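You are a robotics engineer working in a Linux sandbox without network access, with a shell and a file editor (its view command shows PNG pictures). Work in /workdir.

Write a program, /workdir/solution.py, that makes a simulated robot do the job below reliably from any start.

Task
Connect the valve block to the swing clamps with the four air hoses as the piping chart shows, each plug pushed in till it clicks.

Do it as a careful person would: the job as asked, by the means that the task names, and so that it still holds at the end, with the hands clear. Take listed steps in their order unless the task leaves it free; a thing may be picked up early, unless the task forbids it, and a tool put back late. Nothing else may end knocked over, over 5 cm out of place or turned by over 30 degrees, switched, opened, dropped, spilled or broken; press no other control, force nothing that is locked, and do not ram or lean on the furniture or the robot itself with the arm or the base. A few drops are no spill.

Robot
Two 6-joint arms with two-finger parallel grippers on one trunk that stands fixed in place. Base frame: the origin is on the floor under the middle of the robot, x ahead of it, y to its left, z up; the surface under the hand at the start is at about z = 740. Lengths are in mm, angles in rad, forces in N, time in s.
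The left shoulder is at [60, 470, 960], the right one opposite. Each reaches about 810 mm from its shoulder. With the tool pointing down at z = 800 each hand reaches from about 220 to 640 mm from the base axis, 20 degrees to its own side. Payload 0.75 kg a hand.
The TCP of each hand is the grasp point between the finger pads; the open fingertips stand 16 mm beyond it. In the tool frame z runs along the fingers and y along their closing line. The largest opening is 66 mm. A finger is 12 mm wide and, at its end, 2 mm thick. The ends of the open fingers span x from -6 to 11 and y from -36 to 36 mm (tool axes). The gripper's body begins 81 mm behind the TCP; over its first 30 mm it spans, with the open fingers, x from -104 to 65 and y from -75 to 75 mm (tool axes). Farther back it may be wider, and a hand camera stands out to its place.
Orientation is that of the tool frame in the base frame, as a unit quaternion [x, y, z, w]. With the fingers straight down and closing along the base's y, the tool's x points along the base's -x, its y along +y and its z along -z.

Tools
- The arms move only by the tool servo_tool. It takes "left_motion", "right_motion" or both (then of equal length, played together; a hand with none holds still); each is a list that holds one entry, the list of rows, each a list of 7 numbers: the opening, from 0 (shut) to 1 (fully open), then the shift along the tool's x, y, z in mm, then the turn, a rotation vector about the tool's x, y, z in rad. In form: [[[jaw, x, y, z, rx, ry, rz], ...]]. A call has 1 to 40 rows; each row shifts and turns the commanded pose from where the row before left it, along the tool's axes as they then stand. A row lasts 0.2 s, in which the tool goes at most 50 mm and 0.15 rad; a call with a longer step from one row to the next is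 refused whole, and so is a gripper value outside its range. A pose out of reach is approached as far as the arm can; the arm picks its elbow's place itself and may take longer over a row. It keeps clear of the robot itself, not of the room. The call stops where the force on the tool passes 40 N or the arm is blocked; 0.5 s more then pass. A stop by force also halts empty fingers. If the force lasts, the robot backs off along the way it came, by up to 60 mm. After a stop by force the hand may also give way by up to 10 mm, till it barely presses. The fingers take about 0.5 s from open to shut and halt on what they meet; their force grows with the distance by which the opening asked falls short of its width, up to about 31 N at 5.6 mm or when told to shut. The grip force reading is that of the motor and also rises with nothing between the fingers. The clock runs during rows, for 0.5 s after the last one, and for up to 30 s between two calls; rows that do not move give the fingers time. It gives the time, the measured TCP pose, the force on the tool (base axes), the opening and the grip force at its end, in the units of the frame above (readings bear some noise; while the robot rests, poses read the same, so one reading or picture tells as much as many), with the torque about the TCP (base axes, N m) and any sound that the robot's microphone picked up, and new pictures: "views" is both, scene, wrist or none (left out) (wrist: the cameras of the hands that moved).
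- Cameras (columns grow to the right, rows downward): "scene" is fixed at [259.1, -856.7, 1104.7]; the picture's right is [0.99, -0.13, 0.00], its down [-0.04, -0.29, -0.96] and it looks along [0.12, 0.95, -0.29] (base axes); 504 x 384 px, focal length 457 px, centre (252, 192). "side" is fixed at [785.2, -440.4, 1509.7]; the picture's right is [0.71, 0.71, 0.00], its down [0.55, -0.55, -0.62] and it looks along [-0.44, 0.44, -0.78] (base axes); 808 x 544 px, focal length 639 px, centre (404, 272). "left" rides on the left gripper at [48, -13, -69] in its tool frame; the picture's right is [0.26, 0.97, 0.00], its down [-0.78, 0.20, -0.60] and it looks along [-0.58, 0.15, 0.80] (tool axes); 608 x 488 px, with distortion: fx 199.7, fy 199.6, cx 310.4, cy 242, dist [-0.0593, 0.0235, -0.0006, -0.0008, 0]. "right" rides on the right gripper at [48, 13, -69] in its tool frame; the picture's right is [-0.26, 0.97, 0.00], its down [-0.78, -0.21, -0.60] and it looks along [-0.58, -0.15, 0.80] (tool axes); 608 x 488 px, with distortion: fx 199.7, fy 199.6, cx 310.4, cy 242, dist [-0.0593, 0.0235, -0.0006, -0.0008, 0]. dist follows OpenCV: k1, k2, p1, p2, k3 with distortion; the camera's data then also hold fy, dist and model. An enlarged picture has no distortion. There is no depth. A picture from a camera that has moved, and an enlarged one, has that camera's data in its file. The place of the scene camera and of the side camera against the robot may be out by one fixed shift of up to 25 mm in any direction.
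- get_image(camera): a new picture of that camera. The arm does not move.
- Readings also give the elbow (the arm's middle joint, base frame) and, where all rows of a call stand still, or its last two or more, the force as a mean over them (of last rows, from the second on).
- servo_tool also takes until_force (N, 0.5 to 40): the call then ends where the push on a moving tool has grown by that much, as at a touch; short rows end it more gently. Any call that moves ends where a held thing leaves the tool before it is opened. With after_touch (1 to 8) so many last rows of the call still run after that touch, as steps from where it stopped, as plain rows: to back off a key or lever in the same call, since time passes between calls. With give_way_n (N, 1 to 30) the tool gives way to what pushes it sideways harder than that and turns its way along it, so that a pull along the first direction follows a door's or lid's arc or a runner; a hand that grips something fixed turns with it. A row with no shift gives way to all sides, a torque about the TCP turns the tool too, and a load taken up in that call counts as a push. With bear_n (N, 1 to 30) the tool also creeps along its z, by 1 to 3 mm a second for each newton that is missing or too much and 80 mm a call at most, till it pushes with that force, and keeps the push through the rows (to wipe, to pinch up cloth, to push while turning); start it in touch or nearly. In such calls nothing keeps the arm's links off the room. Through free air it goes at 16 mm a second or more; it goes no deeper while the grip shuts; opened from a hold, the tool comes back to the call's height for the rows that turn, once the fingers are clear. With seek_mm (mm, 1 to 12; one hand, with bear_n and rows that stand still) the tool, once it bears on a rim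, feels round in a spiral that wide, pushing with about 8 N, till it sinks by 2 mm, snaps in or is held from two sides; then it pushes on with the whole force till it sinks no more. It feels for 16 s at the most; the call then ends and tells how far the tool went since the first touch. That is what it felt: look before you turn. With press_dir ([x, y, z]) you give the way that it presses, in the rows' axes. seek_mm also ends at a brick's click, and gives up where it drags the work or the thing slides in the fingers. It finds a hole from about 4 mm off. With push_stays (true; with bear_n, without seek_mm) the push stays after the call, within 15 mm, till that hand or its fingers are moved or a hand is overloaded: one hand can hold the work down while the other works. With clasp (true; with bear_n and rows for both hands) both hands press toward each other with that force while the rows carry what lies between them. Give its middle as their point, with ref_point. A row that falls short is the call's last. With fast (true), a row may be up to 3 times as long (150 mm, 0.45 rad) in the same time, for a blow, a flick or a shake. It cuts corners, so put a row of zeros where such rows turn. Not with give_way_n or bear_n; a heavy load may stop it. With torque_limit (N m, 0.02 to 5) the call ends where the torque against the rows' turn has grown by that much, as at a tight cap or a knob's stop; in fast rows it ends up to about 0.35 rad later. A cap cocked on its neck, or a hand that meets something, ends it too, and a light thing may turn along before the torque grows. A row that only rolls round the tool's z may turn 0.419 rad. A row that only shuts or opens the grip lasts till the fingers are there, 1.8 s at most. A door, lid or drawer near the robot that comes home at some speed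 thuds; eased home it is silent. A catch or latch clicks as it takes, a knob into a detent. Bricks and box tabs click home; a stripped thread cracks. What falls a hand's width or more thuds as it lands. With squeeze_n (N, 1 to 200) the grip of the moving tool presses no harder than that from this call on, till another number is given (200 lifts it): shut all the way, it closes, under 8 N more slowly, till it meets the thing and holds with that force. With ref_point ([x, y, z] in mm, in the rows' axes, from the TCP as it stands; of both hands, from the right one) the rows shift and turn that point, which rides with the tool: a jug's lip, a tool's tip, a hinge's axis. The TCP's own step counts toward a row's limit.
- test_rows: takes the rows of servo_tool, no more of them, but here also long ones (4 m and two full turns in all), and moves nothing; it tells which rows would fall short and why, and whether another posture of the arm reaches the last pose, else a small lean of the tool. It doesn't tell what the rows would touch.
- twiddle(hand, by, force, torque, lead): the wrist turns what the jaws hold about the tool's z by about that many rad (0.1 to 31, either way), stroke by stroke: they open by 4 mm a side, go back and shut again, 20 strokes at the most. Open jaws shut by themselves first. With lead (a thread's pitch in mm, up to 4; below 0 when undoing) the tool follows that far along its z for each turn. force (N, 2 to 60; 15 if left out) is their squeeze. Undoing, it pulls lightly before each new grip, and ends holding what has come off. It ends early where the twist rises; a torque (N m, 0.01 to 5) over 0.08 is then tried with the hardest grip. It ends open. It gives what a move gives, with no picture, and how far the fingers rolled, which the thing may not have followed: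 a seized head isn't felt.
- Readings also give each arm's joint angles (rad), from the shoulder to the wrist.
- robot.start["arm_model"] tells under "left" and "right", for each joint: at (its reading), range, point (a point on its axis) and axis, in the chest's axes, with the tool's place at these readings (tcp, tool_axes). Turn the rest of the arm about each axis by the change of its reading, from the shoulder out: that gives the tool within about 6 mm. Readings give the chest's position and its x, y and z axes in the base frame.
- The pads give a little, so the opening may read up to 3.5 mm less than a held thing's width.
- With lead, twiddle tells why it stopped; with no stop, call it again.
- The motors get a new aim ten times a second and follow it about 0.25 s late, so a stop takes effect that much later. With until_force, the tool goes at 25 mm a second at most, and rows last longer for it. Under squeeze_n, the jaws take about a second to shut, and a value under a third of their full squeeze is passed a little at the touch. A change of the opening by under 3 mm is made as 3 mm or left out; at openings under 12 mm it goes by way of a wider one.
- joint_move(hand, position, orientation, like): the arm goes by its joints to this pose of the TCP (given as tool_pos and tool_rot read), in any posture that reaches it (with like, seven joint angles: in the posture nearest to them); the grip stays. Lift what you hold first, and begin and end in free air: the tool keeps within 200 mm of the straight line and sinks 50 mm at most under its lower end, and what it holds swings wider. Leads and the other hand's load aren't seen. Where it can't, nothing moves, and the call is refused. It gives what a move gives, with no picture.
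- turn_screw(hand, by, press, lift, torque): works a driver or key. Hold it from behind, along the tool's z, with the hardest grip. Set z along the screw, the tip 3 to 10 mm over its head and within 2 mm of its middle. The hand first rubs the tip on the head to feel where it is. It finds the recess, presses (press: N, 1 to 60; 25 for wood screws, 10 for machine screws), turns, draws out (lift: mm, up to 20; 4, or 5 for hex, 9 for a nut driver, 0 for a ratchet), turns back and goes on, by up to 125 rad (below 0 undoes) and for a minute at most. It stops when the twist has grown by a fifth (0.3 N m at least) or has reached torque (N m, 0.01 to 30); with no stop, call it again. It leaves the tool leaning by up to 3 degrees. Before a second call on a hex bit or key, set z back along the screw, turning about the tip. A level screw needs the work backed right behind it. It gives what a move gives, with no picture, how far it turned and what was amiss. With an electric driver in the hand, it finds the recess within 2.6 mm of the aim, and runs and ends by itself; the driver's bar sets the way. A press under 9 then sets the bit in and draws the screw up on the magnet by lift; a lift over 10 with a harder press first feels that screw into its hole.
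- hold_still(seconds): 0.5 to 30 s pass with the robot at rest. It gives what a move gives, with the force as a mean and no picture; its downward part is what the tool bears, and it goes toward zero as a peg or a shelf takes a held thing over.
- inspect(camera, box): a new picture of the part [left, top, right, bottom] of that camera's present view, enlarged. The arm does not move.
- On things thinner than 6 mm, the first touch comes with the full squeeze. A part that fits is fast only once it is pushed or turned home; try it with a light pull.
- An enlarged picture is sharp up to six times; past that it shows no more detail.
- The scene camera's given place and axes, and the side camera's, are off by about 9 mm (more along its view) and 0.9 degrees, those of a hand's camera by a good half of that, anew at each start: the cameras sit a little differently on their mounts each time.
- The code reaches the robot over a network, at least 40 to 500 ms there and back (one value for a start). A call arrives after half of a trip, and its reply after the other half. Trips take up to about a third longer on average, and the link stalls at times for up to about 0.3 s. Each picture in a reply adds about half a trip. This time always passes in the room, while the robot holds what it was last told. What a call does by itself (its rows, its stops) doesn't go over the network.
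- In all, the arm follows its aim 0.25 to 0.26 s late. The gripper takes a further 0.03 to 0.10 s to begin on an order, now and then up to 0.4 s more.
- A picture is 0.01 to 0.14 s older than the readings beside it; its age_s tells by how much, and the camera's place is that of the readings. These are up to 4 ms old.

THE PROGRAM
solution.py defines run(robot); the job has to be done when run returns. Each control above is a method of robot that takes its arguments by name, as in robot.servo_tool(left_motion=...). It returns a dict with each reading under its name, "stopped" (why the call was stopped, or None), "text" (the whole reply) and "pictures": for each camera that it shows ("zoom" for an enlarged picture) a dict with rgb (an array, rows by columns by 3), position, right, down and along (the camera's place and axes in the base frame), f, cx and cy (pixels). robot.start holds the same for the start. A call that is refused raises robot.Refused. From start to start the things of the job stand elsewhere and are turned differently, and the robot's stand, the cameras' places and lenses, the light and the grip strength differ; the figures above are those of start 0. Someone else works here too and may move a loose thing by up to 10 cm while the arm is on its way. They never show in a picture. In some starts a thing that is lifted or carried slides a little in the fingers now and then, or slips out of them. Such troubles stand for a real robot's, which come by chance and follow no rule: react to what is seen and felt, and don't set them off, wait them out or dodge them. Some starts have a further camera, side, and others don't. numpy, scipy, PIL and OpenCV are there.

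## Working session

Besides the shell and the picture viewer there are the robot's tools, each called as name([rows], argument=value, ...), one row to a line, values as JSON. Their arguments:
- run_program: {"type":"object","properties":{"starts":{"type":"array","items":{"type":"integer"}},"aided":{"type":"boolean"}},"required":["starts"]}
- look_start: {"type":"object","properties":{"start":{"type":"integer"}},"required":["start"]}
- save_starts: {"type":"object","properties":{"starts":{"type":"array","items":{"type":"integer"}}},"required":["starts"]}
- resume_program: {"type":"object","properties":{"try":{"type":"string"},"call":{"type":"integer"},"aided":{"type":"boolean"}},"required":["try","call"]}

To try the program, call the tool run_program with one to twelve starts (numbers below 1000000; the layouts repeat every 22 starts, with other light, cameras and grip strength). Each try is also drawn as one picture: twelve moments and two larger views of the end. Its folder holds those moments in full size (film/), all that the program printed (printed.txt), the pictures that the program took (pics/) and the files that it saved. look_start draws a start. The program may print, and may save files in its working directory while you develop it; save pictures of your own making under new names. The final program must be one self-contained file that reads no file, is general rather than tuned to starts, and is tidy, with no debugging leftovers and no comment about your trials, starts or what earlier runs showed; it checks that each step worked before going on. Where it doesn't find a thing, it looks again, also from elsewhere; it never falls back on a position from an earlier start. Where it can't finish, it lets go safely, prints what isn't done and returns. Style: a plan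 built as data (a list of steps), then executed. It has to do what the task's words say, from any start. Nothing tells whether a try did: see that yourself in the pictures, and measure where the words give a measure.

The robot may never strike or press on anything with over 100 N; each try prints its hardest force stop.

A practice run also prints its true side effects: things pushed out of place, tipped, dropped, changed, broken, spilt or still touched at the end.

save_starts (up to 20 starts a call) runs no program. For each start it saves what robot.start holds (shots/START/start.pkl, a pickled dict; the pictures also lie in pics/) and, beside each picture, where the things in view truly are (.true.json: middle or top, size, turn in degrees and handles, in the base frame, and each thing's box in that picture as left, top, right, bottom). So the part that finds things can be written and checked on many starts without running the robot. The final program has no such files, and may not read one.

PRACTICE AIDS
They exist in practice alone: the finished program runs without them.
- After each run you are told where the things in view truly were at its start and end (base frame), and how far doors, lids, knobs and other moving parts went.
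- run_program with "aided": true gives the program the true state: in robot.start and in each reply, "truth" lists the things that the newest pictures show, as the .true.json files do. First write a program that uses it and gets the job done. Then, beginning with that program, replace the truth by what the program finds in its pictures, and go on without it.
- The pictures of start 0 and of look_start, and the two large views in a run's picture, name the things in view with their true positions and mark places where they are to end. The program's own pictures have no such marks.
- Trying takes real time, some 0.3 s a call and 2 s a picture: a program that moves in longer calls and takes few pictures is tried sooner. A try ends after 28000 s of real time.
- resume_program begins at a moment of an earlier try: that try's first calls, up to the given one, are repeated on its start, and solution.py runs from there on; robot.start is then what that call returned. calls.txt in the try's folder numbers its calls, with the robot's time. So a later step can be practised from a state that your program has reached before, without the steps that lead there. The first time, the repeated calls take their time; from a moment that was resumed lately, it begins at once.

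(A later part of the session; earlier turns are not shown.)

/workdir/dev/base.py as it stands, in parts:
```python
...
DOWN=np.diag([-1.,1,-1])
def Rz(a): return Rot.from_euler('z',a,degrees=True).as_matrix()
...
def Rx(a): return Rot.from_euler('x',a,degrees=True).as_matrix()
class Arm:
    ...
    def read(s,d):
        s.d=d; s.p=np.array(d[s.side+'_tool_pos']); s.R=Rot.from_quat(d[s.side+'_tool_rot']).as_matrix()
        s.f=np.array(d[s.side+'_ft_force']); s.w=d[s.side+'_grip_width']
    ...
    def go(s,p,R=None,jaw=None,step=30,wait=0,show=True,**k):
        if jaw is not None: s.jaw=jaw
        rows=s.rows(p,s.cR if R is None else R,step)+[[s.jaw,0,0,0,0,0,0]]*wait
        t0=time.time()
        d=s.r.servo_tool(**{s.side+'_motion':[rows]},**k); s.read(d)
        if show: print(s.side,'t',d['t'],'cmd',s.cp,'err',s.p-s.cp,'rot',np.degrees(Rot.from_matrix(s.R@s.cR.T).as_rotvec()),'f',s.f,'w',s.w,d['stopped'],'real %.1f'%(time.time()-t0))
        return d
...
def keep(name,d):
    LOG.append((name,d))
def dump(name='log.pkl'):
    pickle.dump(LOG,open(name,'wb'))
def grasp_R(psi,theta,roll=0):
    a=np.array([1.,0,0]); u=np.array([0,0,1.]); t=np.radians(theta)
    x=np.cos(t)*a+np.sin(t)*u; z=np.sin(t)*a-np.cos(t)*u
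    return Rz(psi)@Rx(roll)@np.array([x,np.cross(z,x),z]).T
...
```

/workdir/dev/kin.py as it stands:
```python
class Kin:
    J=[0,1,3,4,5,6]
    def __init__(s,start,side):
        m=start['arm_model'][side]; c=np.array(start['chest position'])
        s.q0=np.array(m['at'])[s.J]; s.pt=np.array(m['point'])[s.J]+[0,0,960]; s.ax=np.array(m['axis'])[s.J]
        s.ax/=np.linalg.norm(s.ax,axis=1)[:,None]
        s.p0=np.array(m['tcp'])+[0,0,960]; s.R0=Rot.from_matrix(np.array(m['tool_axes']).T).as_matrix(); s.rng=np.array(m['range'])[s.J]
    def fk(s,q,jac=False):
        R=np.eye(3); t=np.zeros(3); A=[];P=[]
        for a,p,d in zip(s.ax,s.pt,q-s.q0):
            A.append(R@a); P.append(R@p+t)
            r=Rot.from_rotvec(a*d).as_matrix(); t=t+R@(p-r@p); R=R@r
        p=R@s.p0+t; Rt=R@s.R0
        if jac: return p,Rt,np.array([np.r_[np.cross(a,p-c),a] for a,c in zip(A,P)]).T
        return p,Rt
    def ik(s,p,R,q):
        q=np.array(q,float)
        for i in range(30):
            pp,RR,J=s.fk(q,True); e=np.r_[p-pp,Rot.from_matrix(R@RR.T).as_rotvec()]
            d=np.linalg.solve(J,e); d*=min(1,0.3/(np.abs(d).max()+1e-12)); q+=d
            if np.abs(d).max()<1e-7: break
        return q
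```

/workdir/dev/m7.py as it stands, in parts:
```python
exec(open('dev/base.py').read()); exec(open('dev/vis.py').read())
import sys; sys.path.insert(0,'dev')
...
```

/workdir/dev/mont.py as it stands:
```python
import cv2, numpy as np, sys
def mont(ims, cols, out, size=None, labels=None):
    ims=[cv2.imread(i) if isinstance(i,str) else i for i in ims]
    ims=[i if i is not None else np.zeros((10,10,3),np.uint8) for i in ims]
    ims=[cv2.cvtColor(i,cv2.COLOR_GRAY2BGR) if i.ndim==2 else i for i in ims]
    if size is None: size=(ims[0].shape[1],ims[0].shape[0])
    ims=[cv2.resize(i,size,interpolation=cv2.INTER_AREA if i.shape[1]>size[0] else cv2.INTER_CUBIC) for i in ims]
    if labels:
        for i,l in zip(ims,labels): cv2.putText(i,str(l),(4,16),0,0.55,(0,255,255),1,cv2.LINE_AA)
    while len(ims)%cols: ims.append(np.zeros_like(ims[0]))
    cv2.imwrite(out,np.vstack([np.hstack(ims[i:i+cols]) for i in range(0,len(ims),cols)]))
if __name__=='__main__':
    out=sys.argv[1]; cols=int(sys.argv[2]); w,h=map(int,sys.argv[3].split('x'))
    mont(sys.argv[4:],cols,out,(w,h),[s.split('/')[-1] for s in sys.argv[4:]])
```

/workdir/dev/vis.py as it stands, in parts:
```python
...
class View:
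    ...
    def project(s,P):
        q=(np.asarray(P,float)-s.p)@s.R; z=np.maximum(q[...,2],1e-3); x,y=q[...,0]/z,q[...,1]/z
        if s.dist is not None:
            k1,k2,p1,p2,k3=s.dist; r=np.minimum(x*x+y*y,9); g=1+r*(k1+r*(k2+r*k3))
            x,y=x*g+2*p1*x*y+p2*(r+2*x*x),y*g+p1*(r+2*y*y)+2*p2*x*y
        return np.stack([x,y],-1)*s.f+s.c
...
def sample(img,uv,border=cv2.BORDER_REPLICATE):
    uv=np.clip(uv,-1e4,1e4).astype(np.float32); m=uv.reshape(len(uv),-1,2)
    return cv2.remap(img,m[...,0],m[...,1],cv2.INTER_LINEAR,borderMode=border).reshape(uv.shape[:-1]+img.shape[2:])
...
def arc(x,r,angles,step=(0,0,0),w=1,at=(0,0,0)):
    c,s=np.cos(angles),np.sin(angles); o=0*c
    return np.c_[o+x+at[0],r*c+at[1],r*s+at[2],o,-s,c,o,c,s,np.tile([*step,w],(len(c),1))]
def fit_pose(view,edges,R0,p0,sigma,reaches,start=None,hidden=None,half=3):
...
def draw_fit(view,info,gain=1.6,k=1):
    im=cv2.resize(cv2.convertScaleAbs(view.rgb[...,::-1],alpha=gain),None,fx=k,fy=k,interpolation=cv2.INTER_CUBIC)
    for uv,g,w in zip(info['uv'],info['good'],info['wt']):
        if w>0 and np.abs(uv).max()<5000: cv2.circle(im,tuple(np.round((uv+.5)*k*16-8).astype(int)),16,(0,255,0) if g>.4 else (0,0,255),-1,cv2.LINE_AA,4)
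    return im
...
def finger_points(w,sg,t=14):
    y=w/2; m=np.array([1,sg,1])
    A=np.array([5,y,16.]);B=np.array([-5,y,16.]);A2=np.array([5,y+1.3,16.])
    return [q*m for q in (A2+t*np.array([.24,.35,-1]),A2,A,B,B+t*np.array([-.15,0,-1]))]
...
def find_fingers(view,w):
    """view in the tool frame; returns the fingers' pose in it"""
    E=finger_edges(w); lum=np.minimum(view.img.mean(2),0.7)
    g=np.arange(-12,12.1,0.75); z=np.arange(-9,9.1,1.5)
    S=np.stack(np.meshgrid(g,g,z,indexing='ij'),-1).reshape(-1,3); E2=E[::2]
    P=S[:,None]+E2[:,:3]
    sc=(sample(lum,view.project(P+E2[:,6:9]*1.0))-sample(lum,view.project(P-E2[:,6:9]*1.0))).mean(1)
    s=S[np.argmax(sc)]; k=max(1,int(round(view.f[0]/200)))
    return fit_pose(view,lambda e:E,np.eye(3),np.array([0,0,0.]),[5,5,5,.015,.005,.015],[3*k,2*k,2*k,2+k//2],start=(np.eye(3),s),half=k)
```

View /workdir/v/a.png

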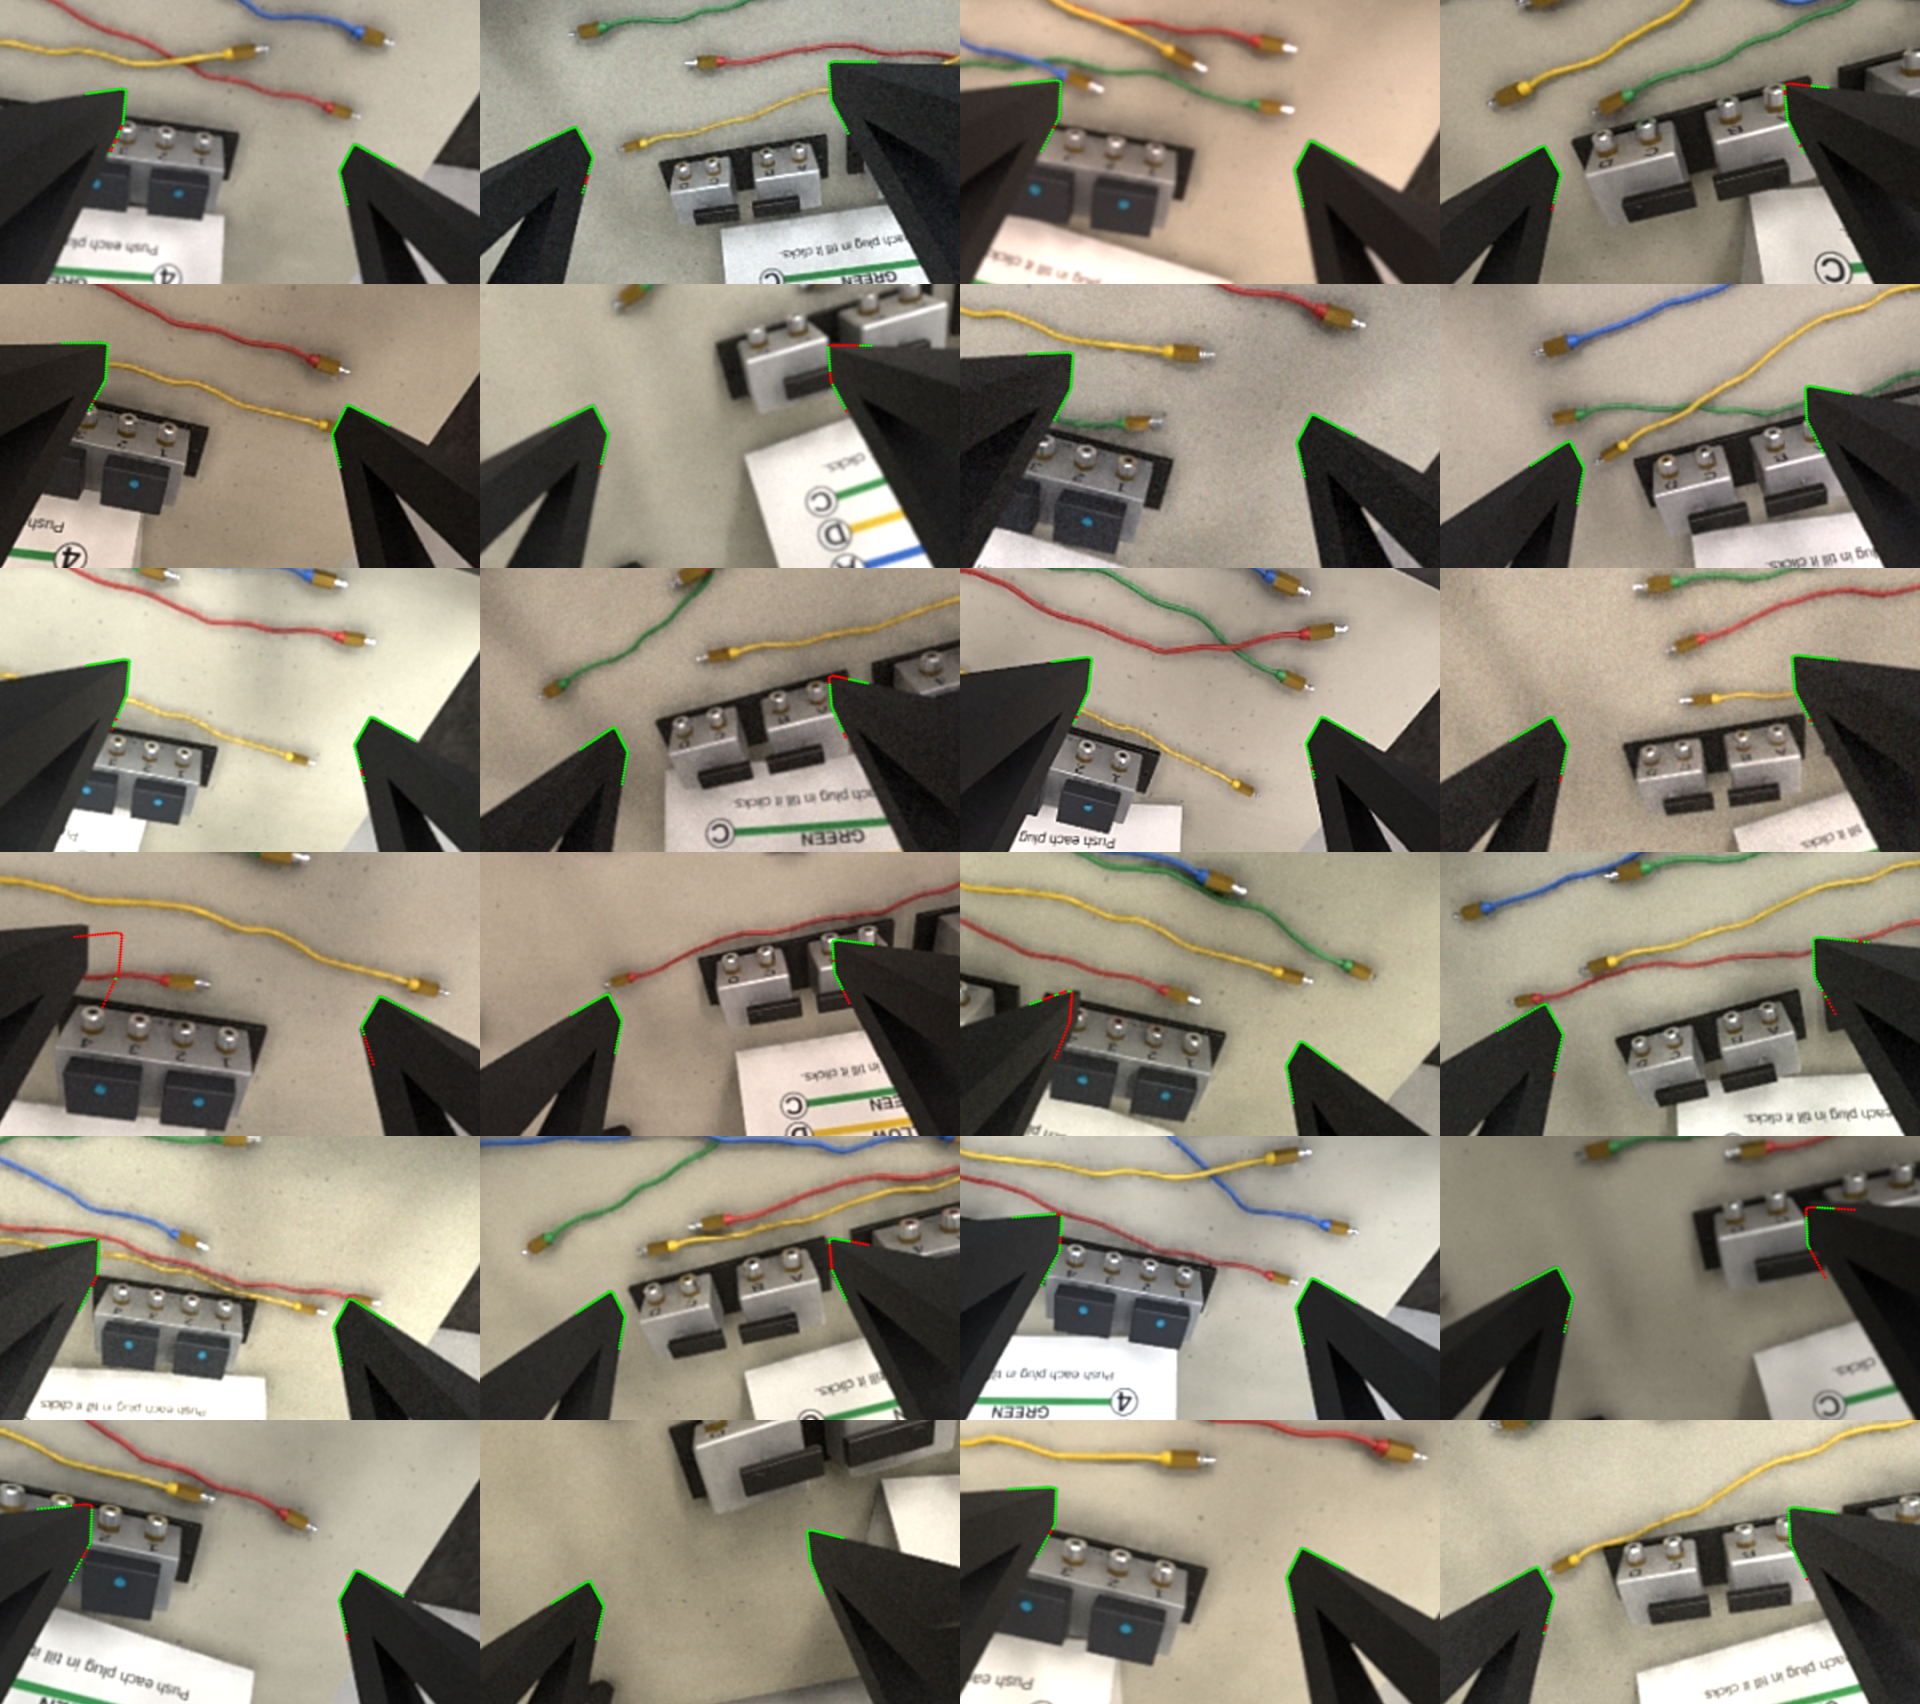

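```bash
cd /workdir; python3 - <<'E'
s=open('dev/vis.py').read()
s=s.replace("g=np.arange(-12,12.1,0.75); z=np.arange(-9,9.1,1.5)\n    S=np.stack(np.meshgrid(g,g,z,indexing='ij'),-1).reshape(-1,3); E2=E[::2]",
"g=np.arange(-15,15.1,1.0); z=np.arange(-24,24.1,1.5)\n    S=np.stack(np.meshgrid(g,g,z,indexing='ij'),-1).reshape(-1,3)@view.R.T; E2=E[::3]")
s=s.replace("A=np.array([5,y,16.]);B=np.array([-5,y,16.]);A2=np.array([5,y+1.3,16.])","A=np.array([7.2,y,16.]);B=np.array([-2.8,y,16.]);A2=np.array([7.2,y+1.3,16.])")
s+='''
COLOURS=('red','yellow','green','blue')
def ramp(x,a,b): return np.clip((x-a)/(b-a),0,1)
def paints(img):
    """soft masks: brass, then the hose colours"""
    h,s,v=cv2.split(cv2.cvtColor(img+np.float32(.03),cv2.COLOR_RGB2HSV)); on=ramp(s,.25,.42)*ramp(v,.15,.25)
    band=lambda a,b,c,d:ramp(h,a,b)*ramp(h,d,c)
    return np.dstack([band(18,26,43,48),ramp(np.abs(h-180),158,166),band(42,47,62,72),band(85,100,165,180),band(195,205,240,255)]).astype(np.float32)*on[...,None]
def grid(xs,ys): return np.stack(np.meshgrid(xs,ys,indexing='ij'),-1).reshape(-1,2)
def find_plugs(view,z,lo,hi,step=2.0):
    xs=np.arange(lo[0],hi[0],1.0); ys=np.arange(lo[1],hi[1],1.0)
    X,Y=np.meshgrid(xs,ys,indexing='ij'); M=paints(sample(view.img,view.project(np.stack([X,Y,0*X+z],-1)),cv2.BORDER_CONSTANT))
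    warm=M[...,0]+0.5*M[...,2]; k=int(step)
    seeds=np.argwhere(cv2.blur(warm,(11,11))[::k,::k]>0.45)*k
    if not len(seeds): return []
    parts=[grid(np.arange(-10,10.1,2.5),[-5,-2,2,5]),grid(np.arange(-10,10.1,4),[-11,11]),grid([15,18],[-6,0,6]),grid([-15,-17,-19],[-2.5,0,2.5])]
    best=np.full((len(seeds),3),-9.)
    for a in np.radians(np.arange(0,360,5)):
        R=np.array([[np.cos(a),-np.sin(a)],[np.sin(a),np.cos(a)]])
        body,flank,front,boot=[sample(M,(seeds[:,None]+q@R.T)[...,::-1],cv2.BORDER_CONSTANT).mean(1) for q in parts]
        sc=body[:,0]+.5*body[:,2]-.6*flank[:,0]-.5*front[:,0]+.7*boot[:,1:].max(1)-.3*boot[:,0]
        m=sc>best[:,0]; best[m]=np.c_[sc,0*sc+a,boot[:,1:].argmax(1)][m]
    out=[]
    for i in np.argsort(-best[:,0]):
        p=np.array([xs[seeds[i,0]],ys[seeds[i,1]],z])
        if best[i,0]>.6 and all(np.linalg.norm(p-o['p'])>14 for o in out): out.append(dict(p=p,psi=np.degrees(best[i,1]),colour=COLOURS[int(best[i,2])],score=best[i,0]))
    return out
def finger_mask(view,R,p,w):
    m=np.zeros(view.rgb.shape[:2],np.uint8)
    for sg in (-1,1):
        P=np.array(finger_points(w,sg,40)); P=np.vstack([P,P[0]+[-20,0,0]])
        cv2.fillConvexPoly(m,cv2.convexHull(np.clip(view.project(P@R.T+p),-5e3,5e3).astype(np.int32)),255)
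    k=int(view.f[0]/100)*2+1
    return cv2.dilate(m,np.ones((k,k),np.uint8))
ALL=np.linspace(0,2*np.pi,60,endpoint=False)
def bore_edges(eye): return arc(-.4,4.0,ALL,BRIGHTER)
def port_edges(eye): return np.vstack([arc(-.4,4.0,ALL,BRIGHTER),arc(0,8.1,ALL)])
def find_bores(view,R,p,dy,dz):
    """match dark discs in bright rings on the plane through p square to R's x"""
    s=.25; Y,Z=np.meshgrid(np.arange(-dy-8,dy+8,s),np.arange(-dz-8,dz+8,s))
    P=p+Y[...,None]*R[:,1]+Z[...,None]*R[:,2]; im=np.log(sample(view.img,view.project(P)).mean(2)+.05)
    a=np.arange(-30,31)*s; r=np.hypot(*np.meshgrid(a,a)); T=ramp(r,3.5,4.5).astype(np.float32)
    sc=cv2.matchTemplate(im,T,cv2.TM_CCOEFF_NORMED,mask=(r<7.4).astype(np.float32)); sc=np.nan_to_num(sc,posinf=0,neginf=0)
    out=[]
    for i,j in np.argwhere((sc==cv2.dilate(sc,np.ones((41,41))))&(sc>.5)): out.append((sc[i,j],P[i+30,j+30]))
    return sorted(out,key=lambda o:-o[0])
'''
open('dev/vis.py','w').write(s)
E
cat > dev/hand.py <<'E'
TIP=np.array([2.2,0,16.])
class Hand(Arm):
    def __init__(s,robot,side):
        Arm.__init__(s,robot,side); v=View(robot.start['pictures'][side]); s.full=v
        s.mR=s.R.T@v.R; s.mp=s.R.T@(v.p-s.p); s.white=np.median(v.rgb[60:160,150:450].reshape(-1,3),0); s.n=0
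    def view(s,pic): return View(pic,s.R@s.mR,s.p+s.R@s.mp,s.white)
    def look(s):
        d=s.r.get_image(camera=s.side); return s.view(d['pictures'][s.side])
    def zoom(s,P,width):
        v=s.full; v.R=s.R@s.mR; v.p=s.p+s.R@s.mp; c=v.project(P); w=width/np.linalg.norm(P-v.p)*v.f[0]
        w=max(w,101); box=np.clip([c[0]-w/2,c[1]-w*.4,c[0]+w/2,c[1]+w*.4],0,[608,488,608,488])
        d=s.r.inspect(camera=s.side,box=[int(b) for b in box]); v=s.view(d['pictures']['zoom']); keep('zoom',(d['pictures']['zoom'],v.R,v.p,s.white,s.d)); return v
    def save(s,name,v,info):
        s.n+=1; cv2.imwrite('%s_%02d_%s.png'%(s.side,s.n,name),draw_fit(v,info))
    def calibrate(s):
        v=s.zoom(s.p+s.R@TIP,125); v.R=s.mR; v.p=s.mp
        R,p,info=find_fingers(v,s.w); print('fingers',info['x'],info['score']); s.save('fingers',v,info)
        s.mR=R.T@s.mR; s.mp=R.T@(s.mp-p)
    def settle(s,p,R=None,tol=1.5,n=4,**k):
        for i in range(n):
            e=p-s.p
            if np.linalg.norm(e)<tol: break
            s.go(s.cp+e,R,**k)
def plug_fine(h,P,psi):
    v=h.zoom(P,70); c=find_plugs(v,P[2],P[:2]-40,P[:2]+40,1)[0]; R0=Rz(c['psi'])
    R,p,info=fit_pose(v,plug_edges,R0,c['p']+R0[:,0]*12,[5,5,10,.1,.1,.2],[12,8,6,4,3,3],hidden=finger_mask(v,h.R,h.p,h.w))
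    print('plug',c,p,np.degrees(info['x'][3:]),info['score']); h.save('plug',v,info); return R,p
def plug_held(h,Rt,pt,name='held'):
    R0=h.R@Rt; p0=h.p+h.R@pt; v=h.zoom(p0+R0[:,0]*5,40); hid=finger_mask(v,h.R,h.p,h.w); best=None
    for roll in (0,20,40):
        f=fit_pose(v,plug_edges,R0@Rx(roll),p0,[5,3,3,.3,.15,.1],[30,20,12,8,6,4,3,3],hidden=hid)
        if best is None or f[2]['n']>best[2]['n']: best=f
    R,p,info=best; Rt=h.R.T@R; pt=h.R.T@(p-h.p)
    print('held',pt,'axis',Rt[:,0],'theta %.1f'%np.degrees(np.arctan2(Rt[2,0],Rt[0,0])),'roll %.1f'%(np.degrees(np.arcsin(Rt[1,2]))),info['score'],info['n'],info['sd'][:3],np.degrees(info['sd'][3:])); h.save(name,v,info)
    return Rt,pt,v
def port_fine(h,P,R0=np.eye(3),v=None):
    v=v or h.zoom(P,50); b=find_bores(v,R0,P,18,22); print([(round(s,2),q) for s,q in b]); c=b[0][1]
    R,p,info=fit_pose(v,bore_edges,R0,c,[8,8,8,1e-4,.1,.1],[12,8,5,3,3])
    R,p,info=fit_pose(v,port_edges,R0,c,[8,8,8,1e-4,.1,.1],[5,3,3],start=(R,p))
    print('port',p,np.degrees(info['x'][3:]),info['score'],info['sd'][:3]); h.save('port',v,info); return R,p
E
cat > dev/e4.py <<'E'
def run(robot):
    L=Hand(robot,'left'); R=Hand(robot,'right')
    R.go([300,-400,1000],DOWN)
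    L.go([380,240,950],grasp_R(90,15))
    L.go([458,240,820],grasp_R(90,30)); L.calibrate()
    L.go([458,240,795])
    Rp,pp=plug_fine(L,np.array([458,240,742.]),90)
    psi=np.degrees(np.arctan2(Rp[1,0],Rp[0,0])); G=grasp_R(psi,30); a=Rz(psi)[:,0]
    tip=pp-a*15+[0,0,-3.5]; goal=tip-G@TIP
    L.go(goal+[0,0,22],G,jaw=.45); L.settle(goal+[0,0,22],n=2)
    Rp,pp=plug_fine(L,pp-a*12,psi)
    tip=pp-a*15+[0,0,-3.5]; goal=tip-G@TIP; print('goal',goal)
    L.go(L.cp+goal-L.p,step=8); L.settle(goal,n=2)
    L.zoom(pp,50)
    d=L.go(L.cp,jaw=0,wait=2); print(d['text'])
    Rt=L.R.T@Rp; pt=L.R.T@(pp-L.p); pt[1]=0; print('expected',pt)
    plug_held(L,Rt,pt)
    L.go(L.cp+[0,0,60]); Rt,pt,v=plug_held(L,Rt,pt)
    L.go([430,160,830],grasp_R(45,30)); L.go([440,96,790],grasp_R(0,30),views='both')
    Rt,pt,v=plug_held(L,Rt,pt)
    port_fine(L,np.array([493,96,776.]))
    dump()
E
cat dev/base.py dev/kin.py dev/vis.py dev/hand.py dev/e4.py > solution.py
cat > dev/last.sh <<'E'
#!/bin/bash
cd /workdir; D=${1:-runs/$(ls runs | tail -1)}; echo $D; cat $D/printed.txt; python3 dev/mont.py v/a.png 3 608x488 $(ls -tr $D/*.png | grep -v film.png | sort | tail -12)
E
chmod +x dev/last.sh
```

```text
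(no output)
```

run_program(starts=[0])

```text
start 0: the program ran to its end; ended at 22 s after 22 calls; force stops 0; side effects: air red hose a is still touched; picture: runs/007_start0/film.png
truly, at the start (base frame, mm): red air hose middle [419.0, -2.0, 743.0]; red hose plug middle [458.0, 240.0, 747.0], turned 63.0 degrees; red hose plug middle [381.0, -244.0, 747.0], turned 33.0 degrees; blue air hose middle [336.0, -2.0, 745.0]; blue hose plug middle [371.0, 239.0, 747.0], turned 44.0 degrees; blue hose plug middle [281.0, -242.0, 747.0], turned -95.0 degrees; yellow air hose middle [452.0, -127.0, 744.0]; yellow hose plug middle [410.0, 114.0, 747.0], turned -71.0 degrees; yellow hose plug middle [475.0, -371.0, 747.0], turned 70.0 degrees; green air hose middle [310.0, -125.0, 743.0]; green hose plug middle [306.0, 118.0, 747.0], turned -174.0 degrees; green hose plug middle [317.0, -368.0, 747.0], turned 158.0 degrees
truly, at the end (base frame, mm): red air hose middle [383.0, -73.0, 756.0]; red hose plug middle [459.0, 85.0, 793.0], turned 55.0 degrees; red hose plug middle [377.0, -309.0, 747.0], turned 169.0 degrees; blue air hose middle [336.0, -2.0, 745.0]; blue hose plug middle [371.0, 239.0, 747.0], turned 44.0 degrees; blue hose plug middle [281.0, -242.0, 747.0], turned -95.0 degrees; yellow air hose middle [413.0, -135.0, 745.0]; yellow hose plug middle [401.0, 104.0, 747.0], turned 28.0 degrees; yellow hose plug middle [476.0, -370.0, 747.0], turned 64.0 degrees; green air hose middle [310.0, -125.0, 743.0]; green hose plug middle [306.0, 118.0, 747.0], turned -174.0 degrees; green hose plug middle [317.0, -368.0, 747.0], turned 158.0 degrees; piping chart middle [749.0, -70.0, 873.0], turned -89.0 degrees; ramp shoe middle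 [430.0, -710.0, 759.0], turned 90.0 degrees
192139)} [448.68 251.95 742.35] [ 5.39  0.91 -2.49] 0.3703005788071702
goal [447.48 227.07 751.6 ]
left t 12.8 cmd [447.12 234.56 753.01] err [ 0.38 -7.36  5.09] rot [-0.91 -0.28 -0.19] f [ 0.9 -2.   2.3] w 30.0 None real 1.0
left t 13.6 cmd [447.1  234.43 746.51] err [-0.5  -5.93  5.69] rot [-0.75 -0.09 -0.3 ] f [-1.7  0.6  5.2] w 30.1 None real 0.8
left t 14.4 cmd [447.99 233.01 745.92] err [-1.29 -4.51  6.18] rot [-0.51 -0.06 -0.12] f [-8.   3.9  7.6] w 30.4 None real 0.8
left t 15.9 cmd [447.99 233.01 745.92] err [-1.79 -4.31  6.18] rot [-0.24  0.01 -0.1 ] f [-5.5  3.7  8.3] w 14.4 None real 1.6
t: 15.9
left_tool_pos: [446.2, 228.7, 752.1]
left_tool_rot: [0.7, 0.666, 0.186, -0.177]
left_ft_force: [-5.5, 3.7, 8.3]
left_mean force: [-5.91, 3.07, 8.08]
left_moment: [0.08, 0.2, 0.11]
left_grip_width: 14.4
left_grip_force: 30.9
left_joint angles: [0.728, 0.885, 0.0, 1.323, -0.412, 1.3, -0.709]
left_elbow: [261.1, 290.0, 1104.0]
right_tool_pos: [299.6, -398.8, 999.4]
right_tool_rot: [0.0, 1.0, 0.004, -0.005]
right_ft_force: [2.2, 2.2, 0.3]
right_mean force: [2.69, 1.6, 0.21]
right_moment: [-0.07, -0.01, -0.08]
right_grip_width: 66.0
right_grip_force: 0.0
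right_joint angles: [0.281, -0.332, 0.0, 2.117, 0.01, 1.365, 0.278]
right_elbow: [19.8, -482.0, 1263.0]
left joints allow a turn about the tool's z of: [2.269, -3.665]
chest position: [0.0, -0.1, 960.0]
chest axes: [[1.0, 0.0, 0.0001], [0.0, 1.0, 0.0], [-0.0001, 0.0, 1.0]]
expected [15.42  0.   20.06]
held [15.81  0.22 21.9 ] axis [ 0.85 -0.02  0.52] theta 31.4 roll 0.2 0.8741287916396441 38.89873122796416 [0.07 0.07 0.26] [0.31 0.48 0.24]
left t 17.1 cmd [447.99 233.01 805.92] err [-1.89 -2.81 -7.92] rot [-0.07  0.21 -0.22] f [ 6.8 -6.2 -3.2] w 14.4 None real 2.1
held [15.72  0.28 22.17] axis [ 0.85 -0.02  0.52] theta 31.4 roll 0.3 0.8851559395482252 40.274595249444246 [0.07 0.07 0.25] [0.31 0.48 0.24]
left t 19.3 cmd [430. 160. 830.] err [ 1.6  1.2 -6.5] rot [-0.02  0.41  0.88] f [ 5.7 -6.1 -2.8] w 14.4 None real 5.8
left t 21.3 cmd [440.  96. 790.] err [ 2.9 -0.9  8.3] rot [-1.07 -0.49  0.9 ] f [ 1.1 -1.5  1.2] w 14.4 None real 7.5
held [15.82  0.23 22.03] axis [ 0.85 -0.02  0.52] theta 31.4 roll 0.3 0.9668595797485775 43.50868108868599 [0.07 0.05 0.24] [0.25 0.48 0.23]
[(np.float32(0.93), array([493.  ,  97.75, 779.75])), (np.float32(0.6), array([493.  ,  85.75, 785.25])), (np.float32(0.6), array([493.  , 110.75, 779.  ]))]
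port [492.06  98.05 782.78] [0.   1.88 5.22] 0.8863110348582268 [0.16 0.05 0.37]
```

```bash
/workdir/dev/last.sh
```

```text
runs/007_start0
right t 2.2 cmd [ 300. -400. 1000.] err [0.6 1.8 0. ] rot [0.34 0.57 0.  ] f [5.1 1.7 1.6] w 66.0 None real 1.7
left t 5.6 cmd [380. 240. 950.] err [-1.2 -3.2 -2.4] rot [-0.38  0.27  0.44] f [ 5.7 -5.7 -0.3] w 66.0 None real 3.1
left t 7.4 cmd [458. 240. 820.] err [-0.7 -1.4 -1. ] rot [-0.9   0.43 -0.05] f [-6.7  5.5  1.2] w 66.0 None real 2.1
fingers [-2.59  2.21  4.01 -0.01  0.   -0.01] 0.993421052631579
left t 8.8 cmd [458. 240. 795.] err [ 0.7 -2.5  3.3] rot [-1.    0.38 -0.15] f [-3.3  1.9  2.2] w 66.0 None real 1.1
plug {'p': array([450., 236., 742.]), 'psi': np.float64(90.0), 'colour': 'red', 'score': np.float64(1.748910665512085)} [452.07 249.41 742.78] [ 2.23  2.11 -2.79] 0.6839475016264865
left t 9.8 cmd [450.88 224.53 774.04] err [-0.68 -2.43  0.96] rot [-0.23  0.44  0.18] f [-6.2  5.3  1.6] w 30.0 None real 0.9
left t 10.6 cmd [451.56 226.96 773.07] err [ 0.34 -5.66  1.03] rot [-0.49  0.08 -0.  ] f [-0.9  1.   2. ] w 30.0 None real 0.7
left t 11.4 cmd [450.53 230.19 773.01] err [ 0.37 -7.49 -1.41] rot [-0.49  0.12 -0.16] f [ 3.  -4.4  0. ] w 30.0 None real 0.7
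plug {'p': array([448.5 , 239.42, 742.78]), 'psi': np.float64(90.0), 'colour': 'red', 'score': np.float64(1.7381236553192139)} [448.68 251.95 742.35] [ 5.39  0.91 -2.49] 0.3703005788071702
goal [447.48 227.07 751.6 ]
left t 12.8 cmd [447.12 234.56 753.01] err [ 0.38 -7.36  5.09] rot [-0.91 -0.28 -0.19] f [ 0.9 -2.   2.3] w 30.0 None real 1.0
left t 13.6 cmd [447.1  234.43 746.51] err [-0.5  -5.93  5.69] rot [-0.75 -0.09 -0.3 ] f [-1.7  0.6  5.2] w 30.1 None real 0.8
left t 14.4 cmd [447.99 233.01 745.92] err [-1.29 -4.51  6.18] rot [-0.51 -0.06 -0.12] f [-8.   3.9  7.6] w 30.4 None real 0.8
left t 15.9 cmd [447.99 233.01 745.92] err [-1.79 -4.31  6.18] rot [-0.24  0.01 -0.1 ] f [-5.5  3.7  8.3] w 14.4 None real 1.6
t: 15.9
left_tool_pos: [446.2, 228.7, 752.1]
left_tool_rot: [0.7, 0.666, 0.186, -0.177]
left_ft_force: [-5.5, 3.7, 8.3]
left_mean force: [-5.91, 3.07, 8.08]
left_moment: [0.08, 0.2, 0.11]
left_grip_width: 14.4
left_grip_force: 30.9
left_joint angles: [0.728, 0.885, 0.0, 1.323, -0.412, 1.3, -0.709]
left_elbow: [261.1, 290.0, 1104.0]
right_tool_pos: [299.6, -398.8, 999.4]
right_tool_rot: [0.0, 1.0, 0.004, -0.005]
right_ft_force: [2.2, 2.2, 0.3]
right_mean force: [2.69, 1.6, 0.21]
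right_moment: [-0.07, -0.01, -0.08]
right_grip_width: 66.0
right_grip_force: 0.0
right_joint angles: [0.281, -0.332, 0.0, 2.117, 0.01, 1.365, 0.278]
right_elbow: [19.8, -482.0, 1263.0]
left joints allow a turn about the tool's z of: [2.269, -3.665]
chest position: [0.0, -0.1, 960.0]
chest axes: [[1.0, 0.0, 0.0001], [0.0, 1.0, 0.0], [-0.0001, 0.0, 1.0]]
expected [15.42  0.   20.06]
held [15.81  0.22 21.9 ] axis [ 0.85 -0.02  0.52] theta 31.4 roll 0.2 0.8741287916396441 38.89873122796416 [0.07 0.07 0.26] [0.31 0.48 0.24]
left t 17.1 cmd [447.99 233.01 805.92] err [-1.89 -2.81 -7.92] rot [-0.07  0.21 -0.22] f [ 6.8 -6.2 -3.2] w 14.4 None real 2.1
held [15.72  0.28 22.17] axis [ 0.85 -0.02  0.52] theta 31.4 roll 0.3 0.8851559395482252 40.274595249444246 [0.07 0.07 0.25] [0.31 0.48 0.24]
left t 19.3 cmd [430. 160. 830.] err [ 1.6  1.2 -6.5] rot [-0.02  0.41  0.88] f [ 5.7 -6.1 -2.8] w 14.4 None real 5.8
left t 21.3 cmd [440.  96. 790.] err [ 2.9 -0.9  8.3] rot [-1.07 -0.49  0.9 ] f [ 1.1 -1.5  1.2] w 14.4 None real 7.5
held [15.82  0.23 22.03] axis [ 0.85 -0.02  0.52] theta 31.4 roll 0.3 0.9668595797485775 43.50868108868599 [0.07 0.05 0.24] [0.25 0.48 0.23]
[(np.float32(0.93), array([493.  ,  97.75, 779.75])), (np.float32(0.6), array([493.  ,  85.75, 785.25])), (np.float32(0.6), array([493.  , 110.75, 779.  ]))]
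port [492.06  98.05 782.78] [0.   1.88 5.22] 0.8863110348582268 [0.16 0.05 0.37]
```

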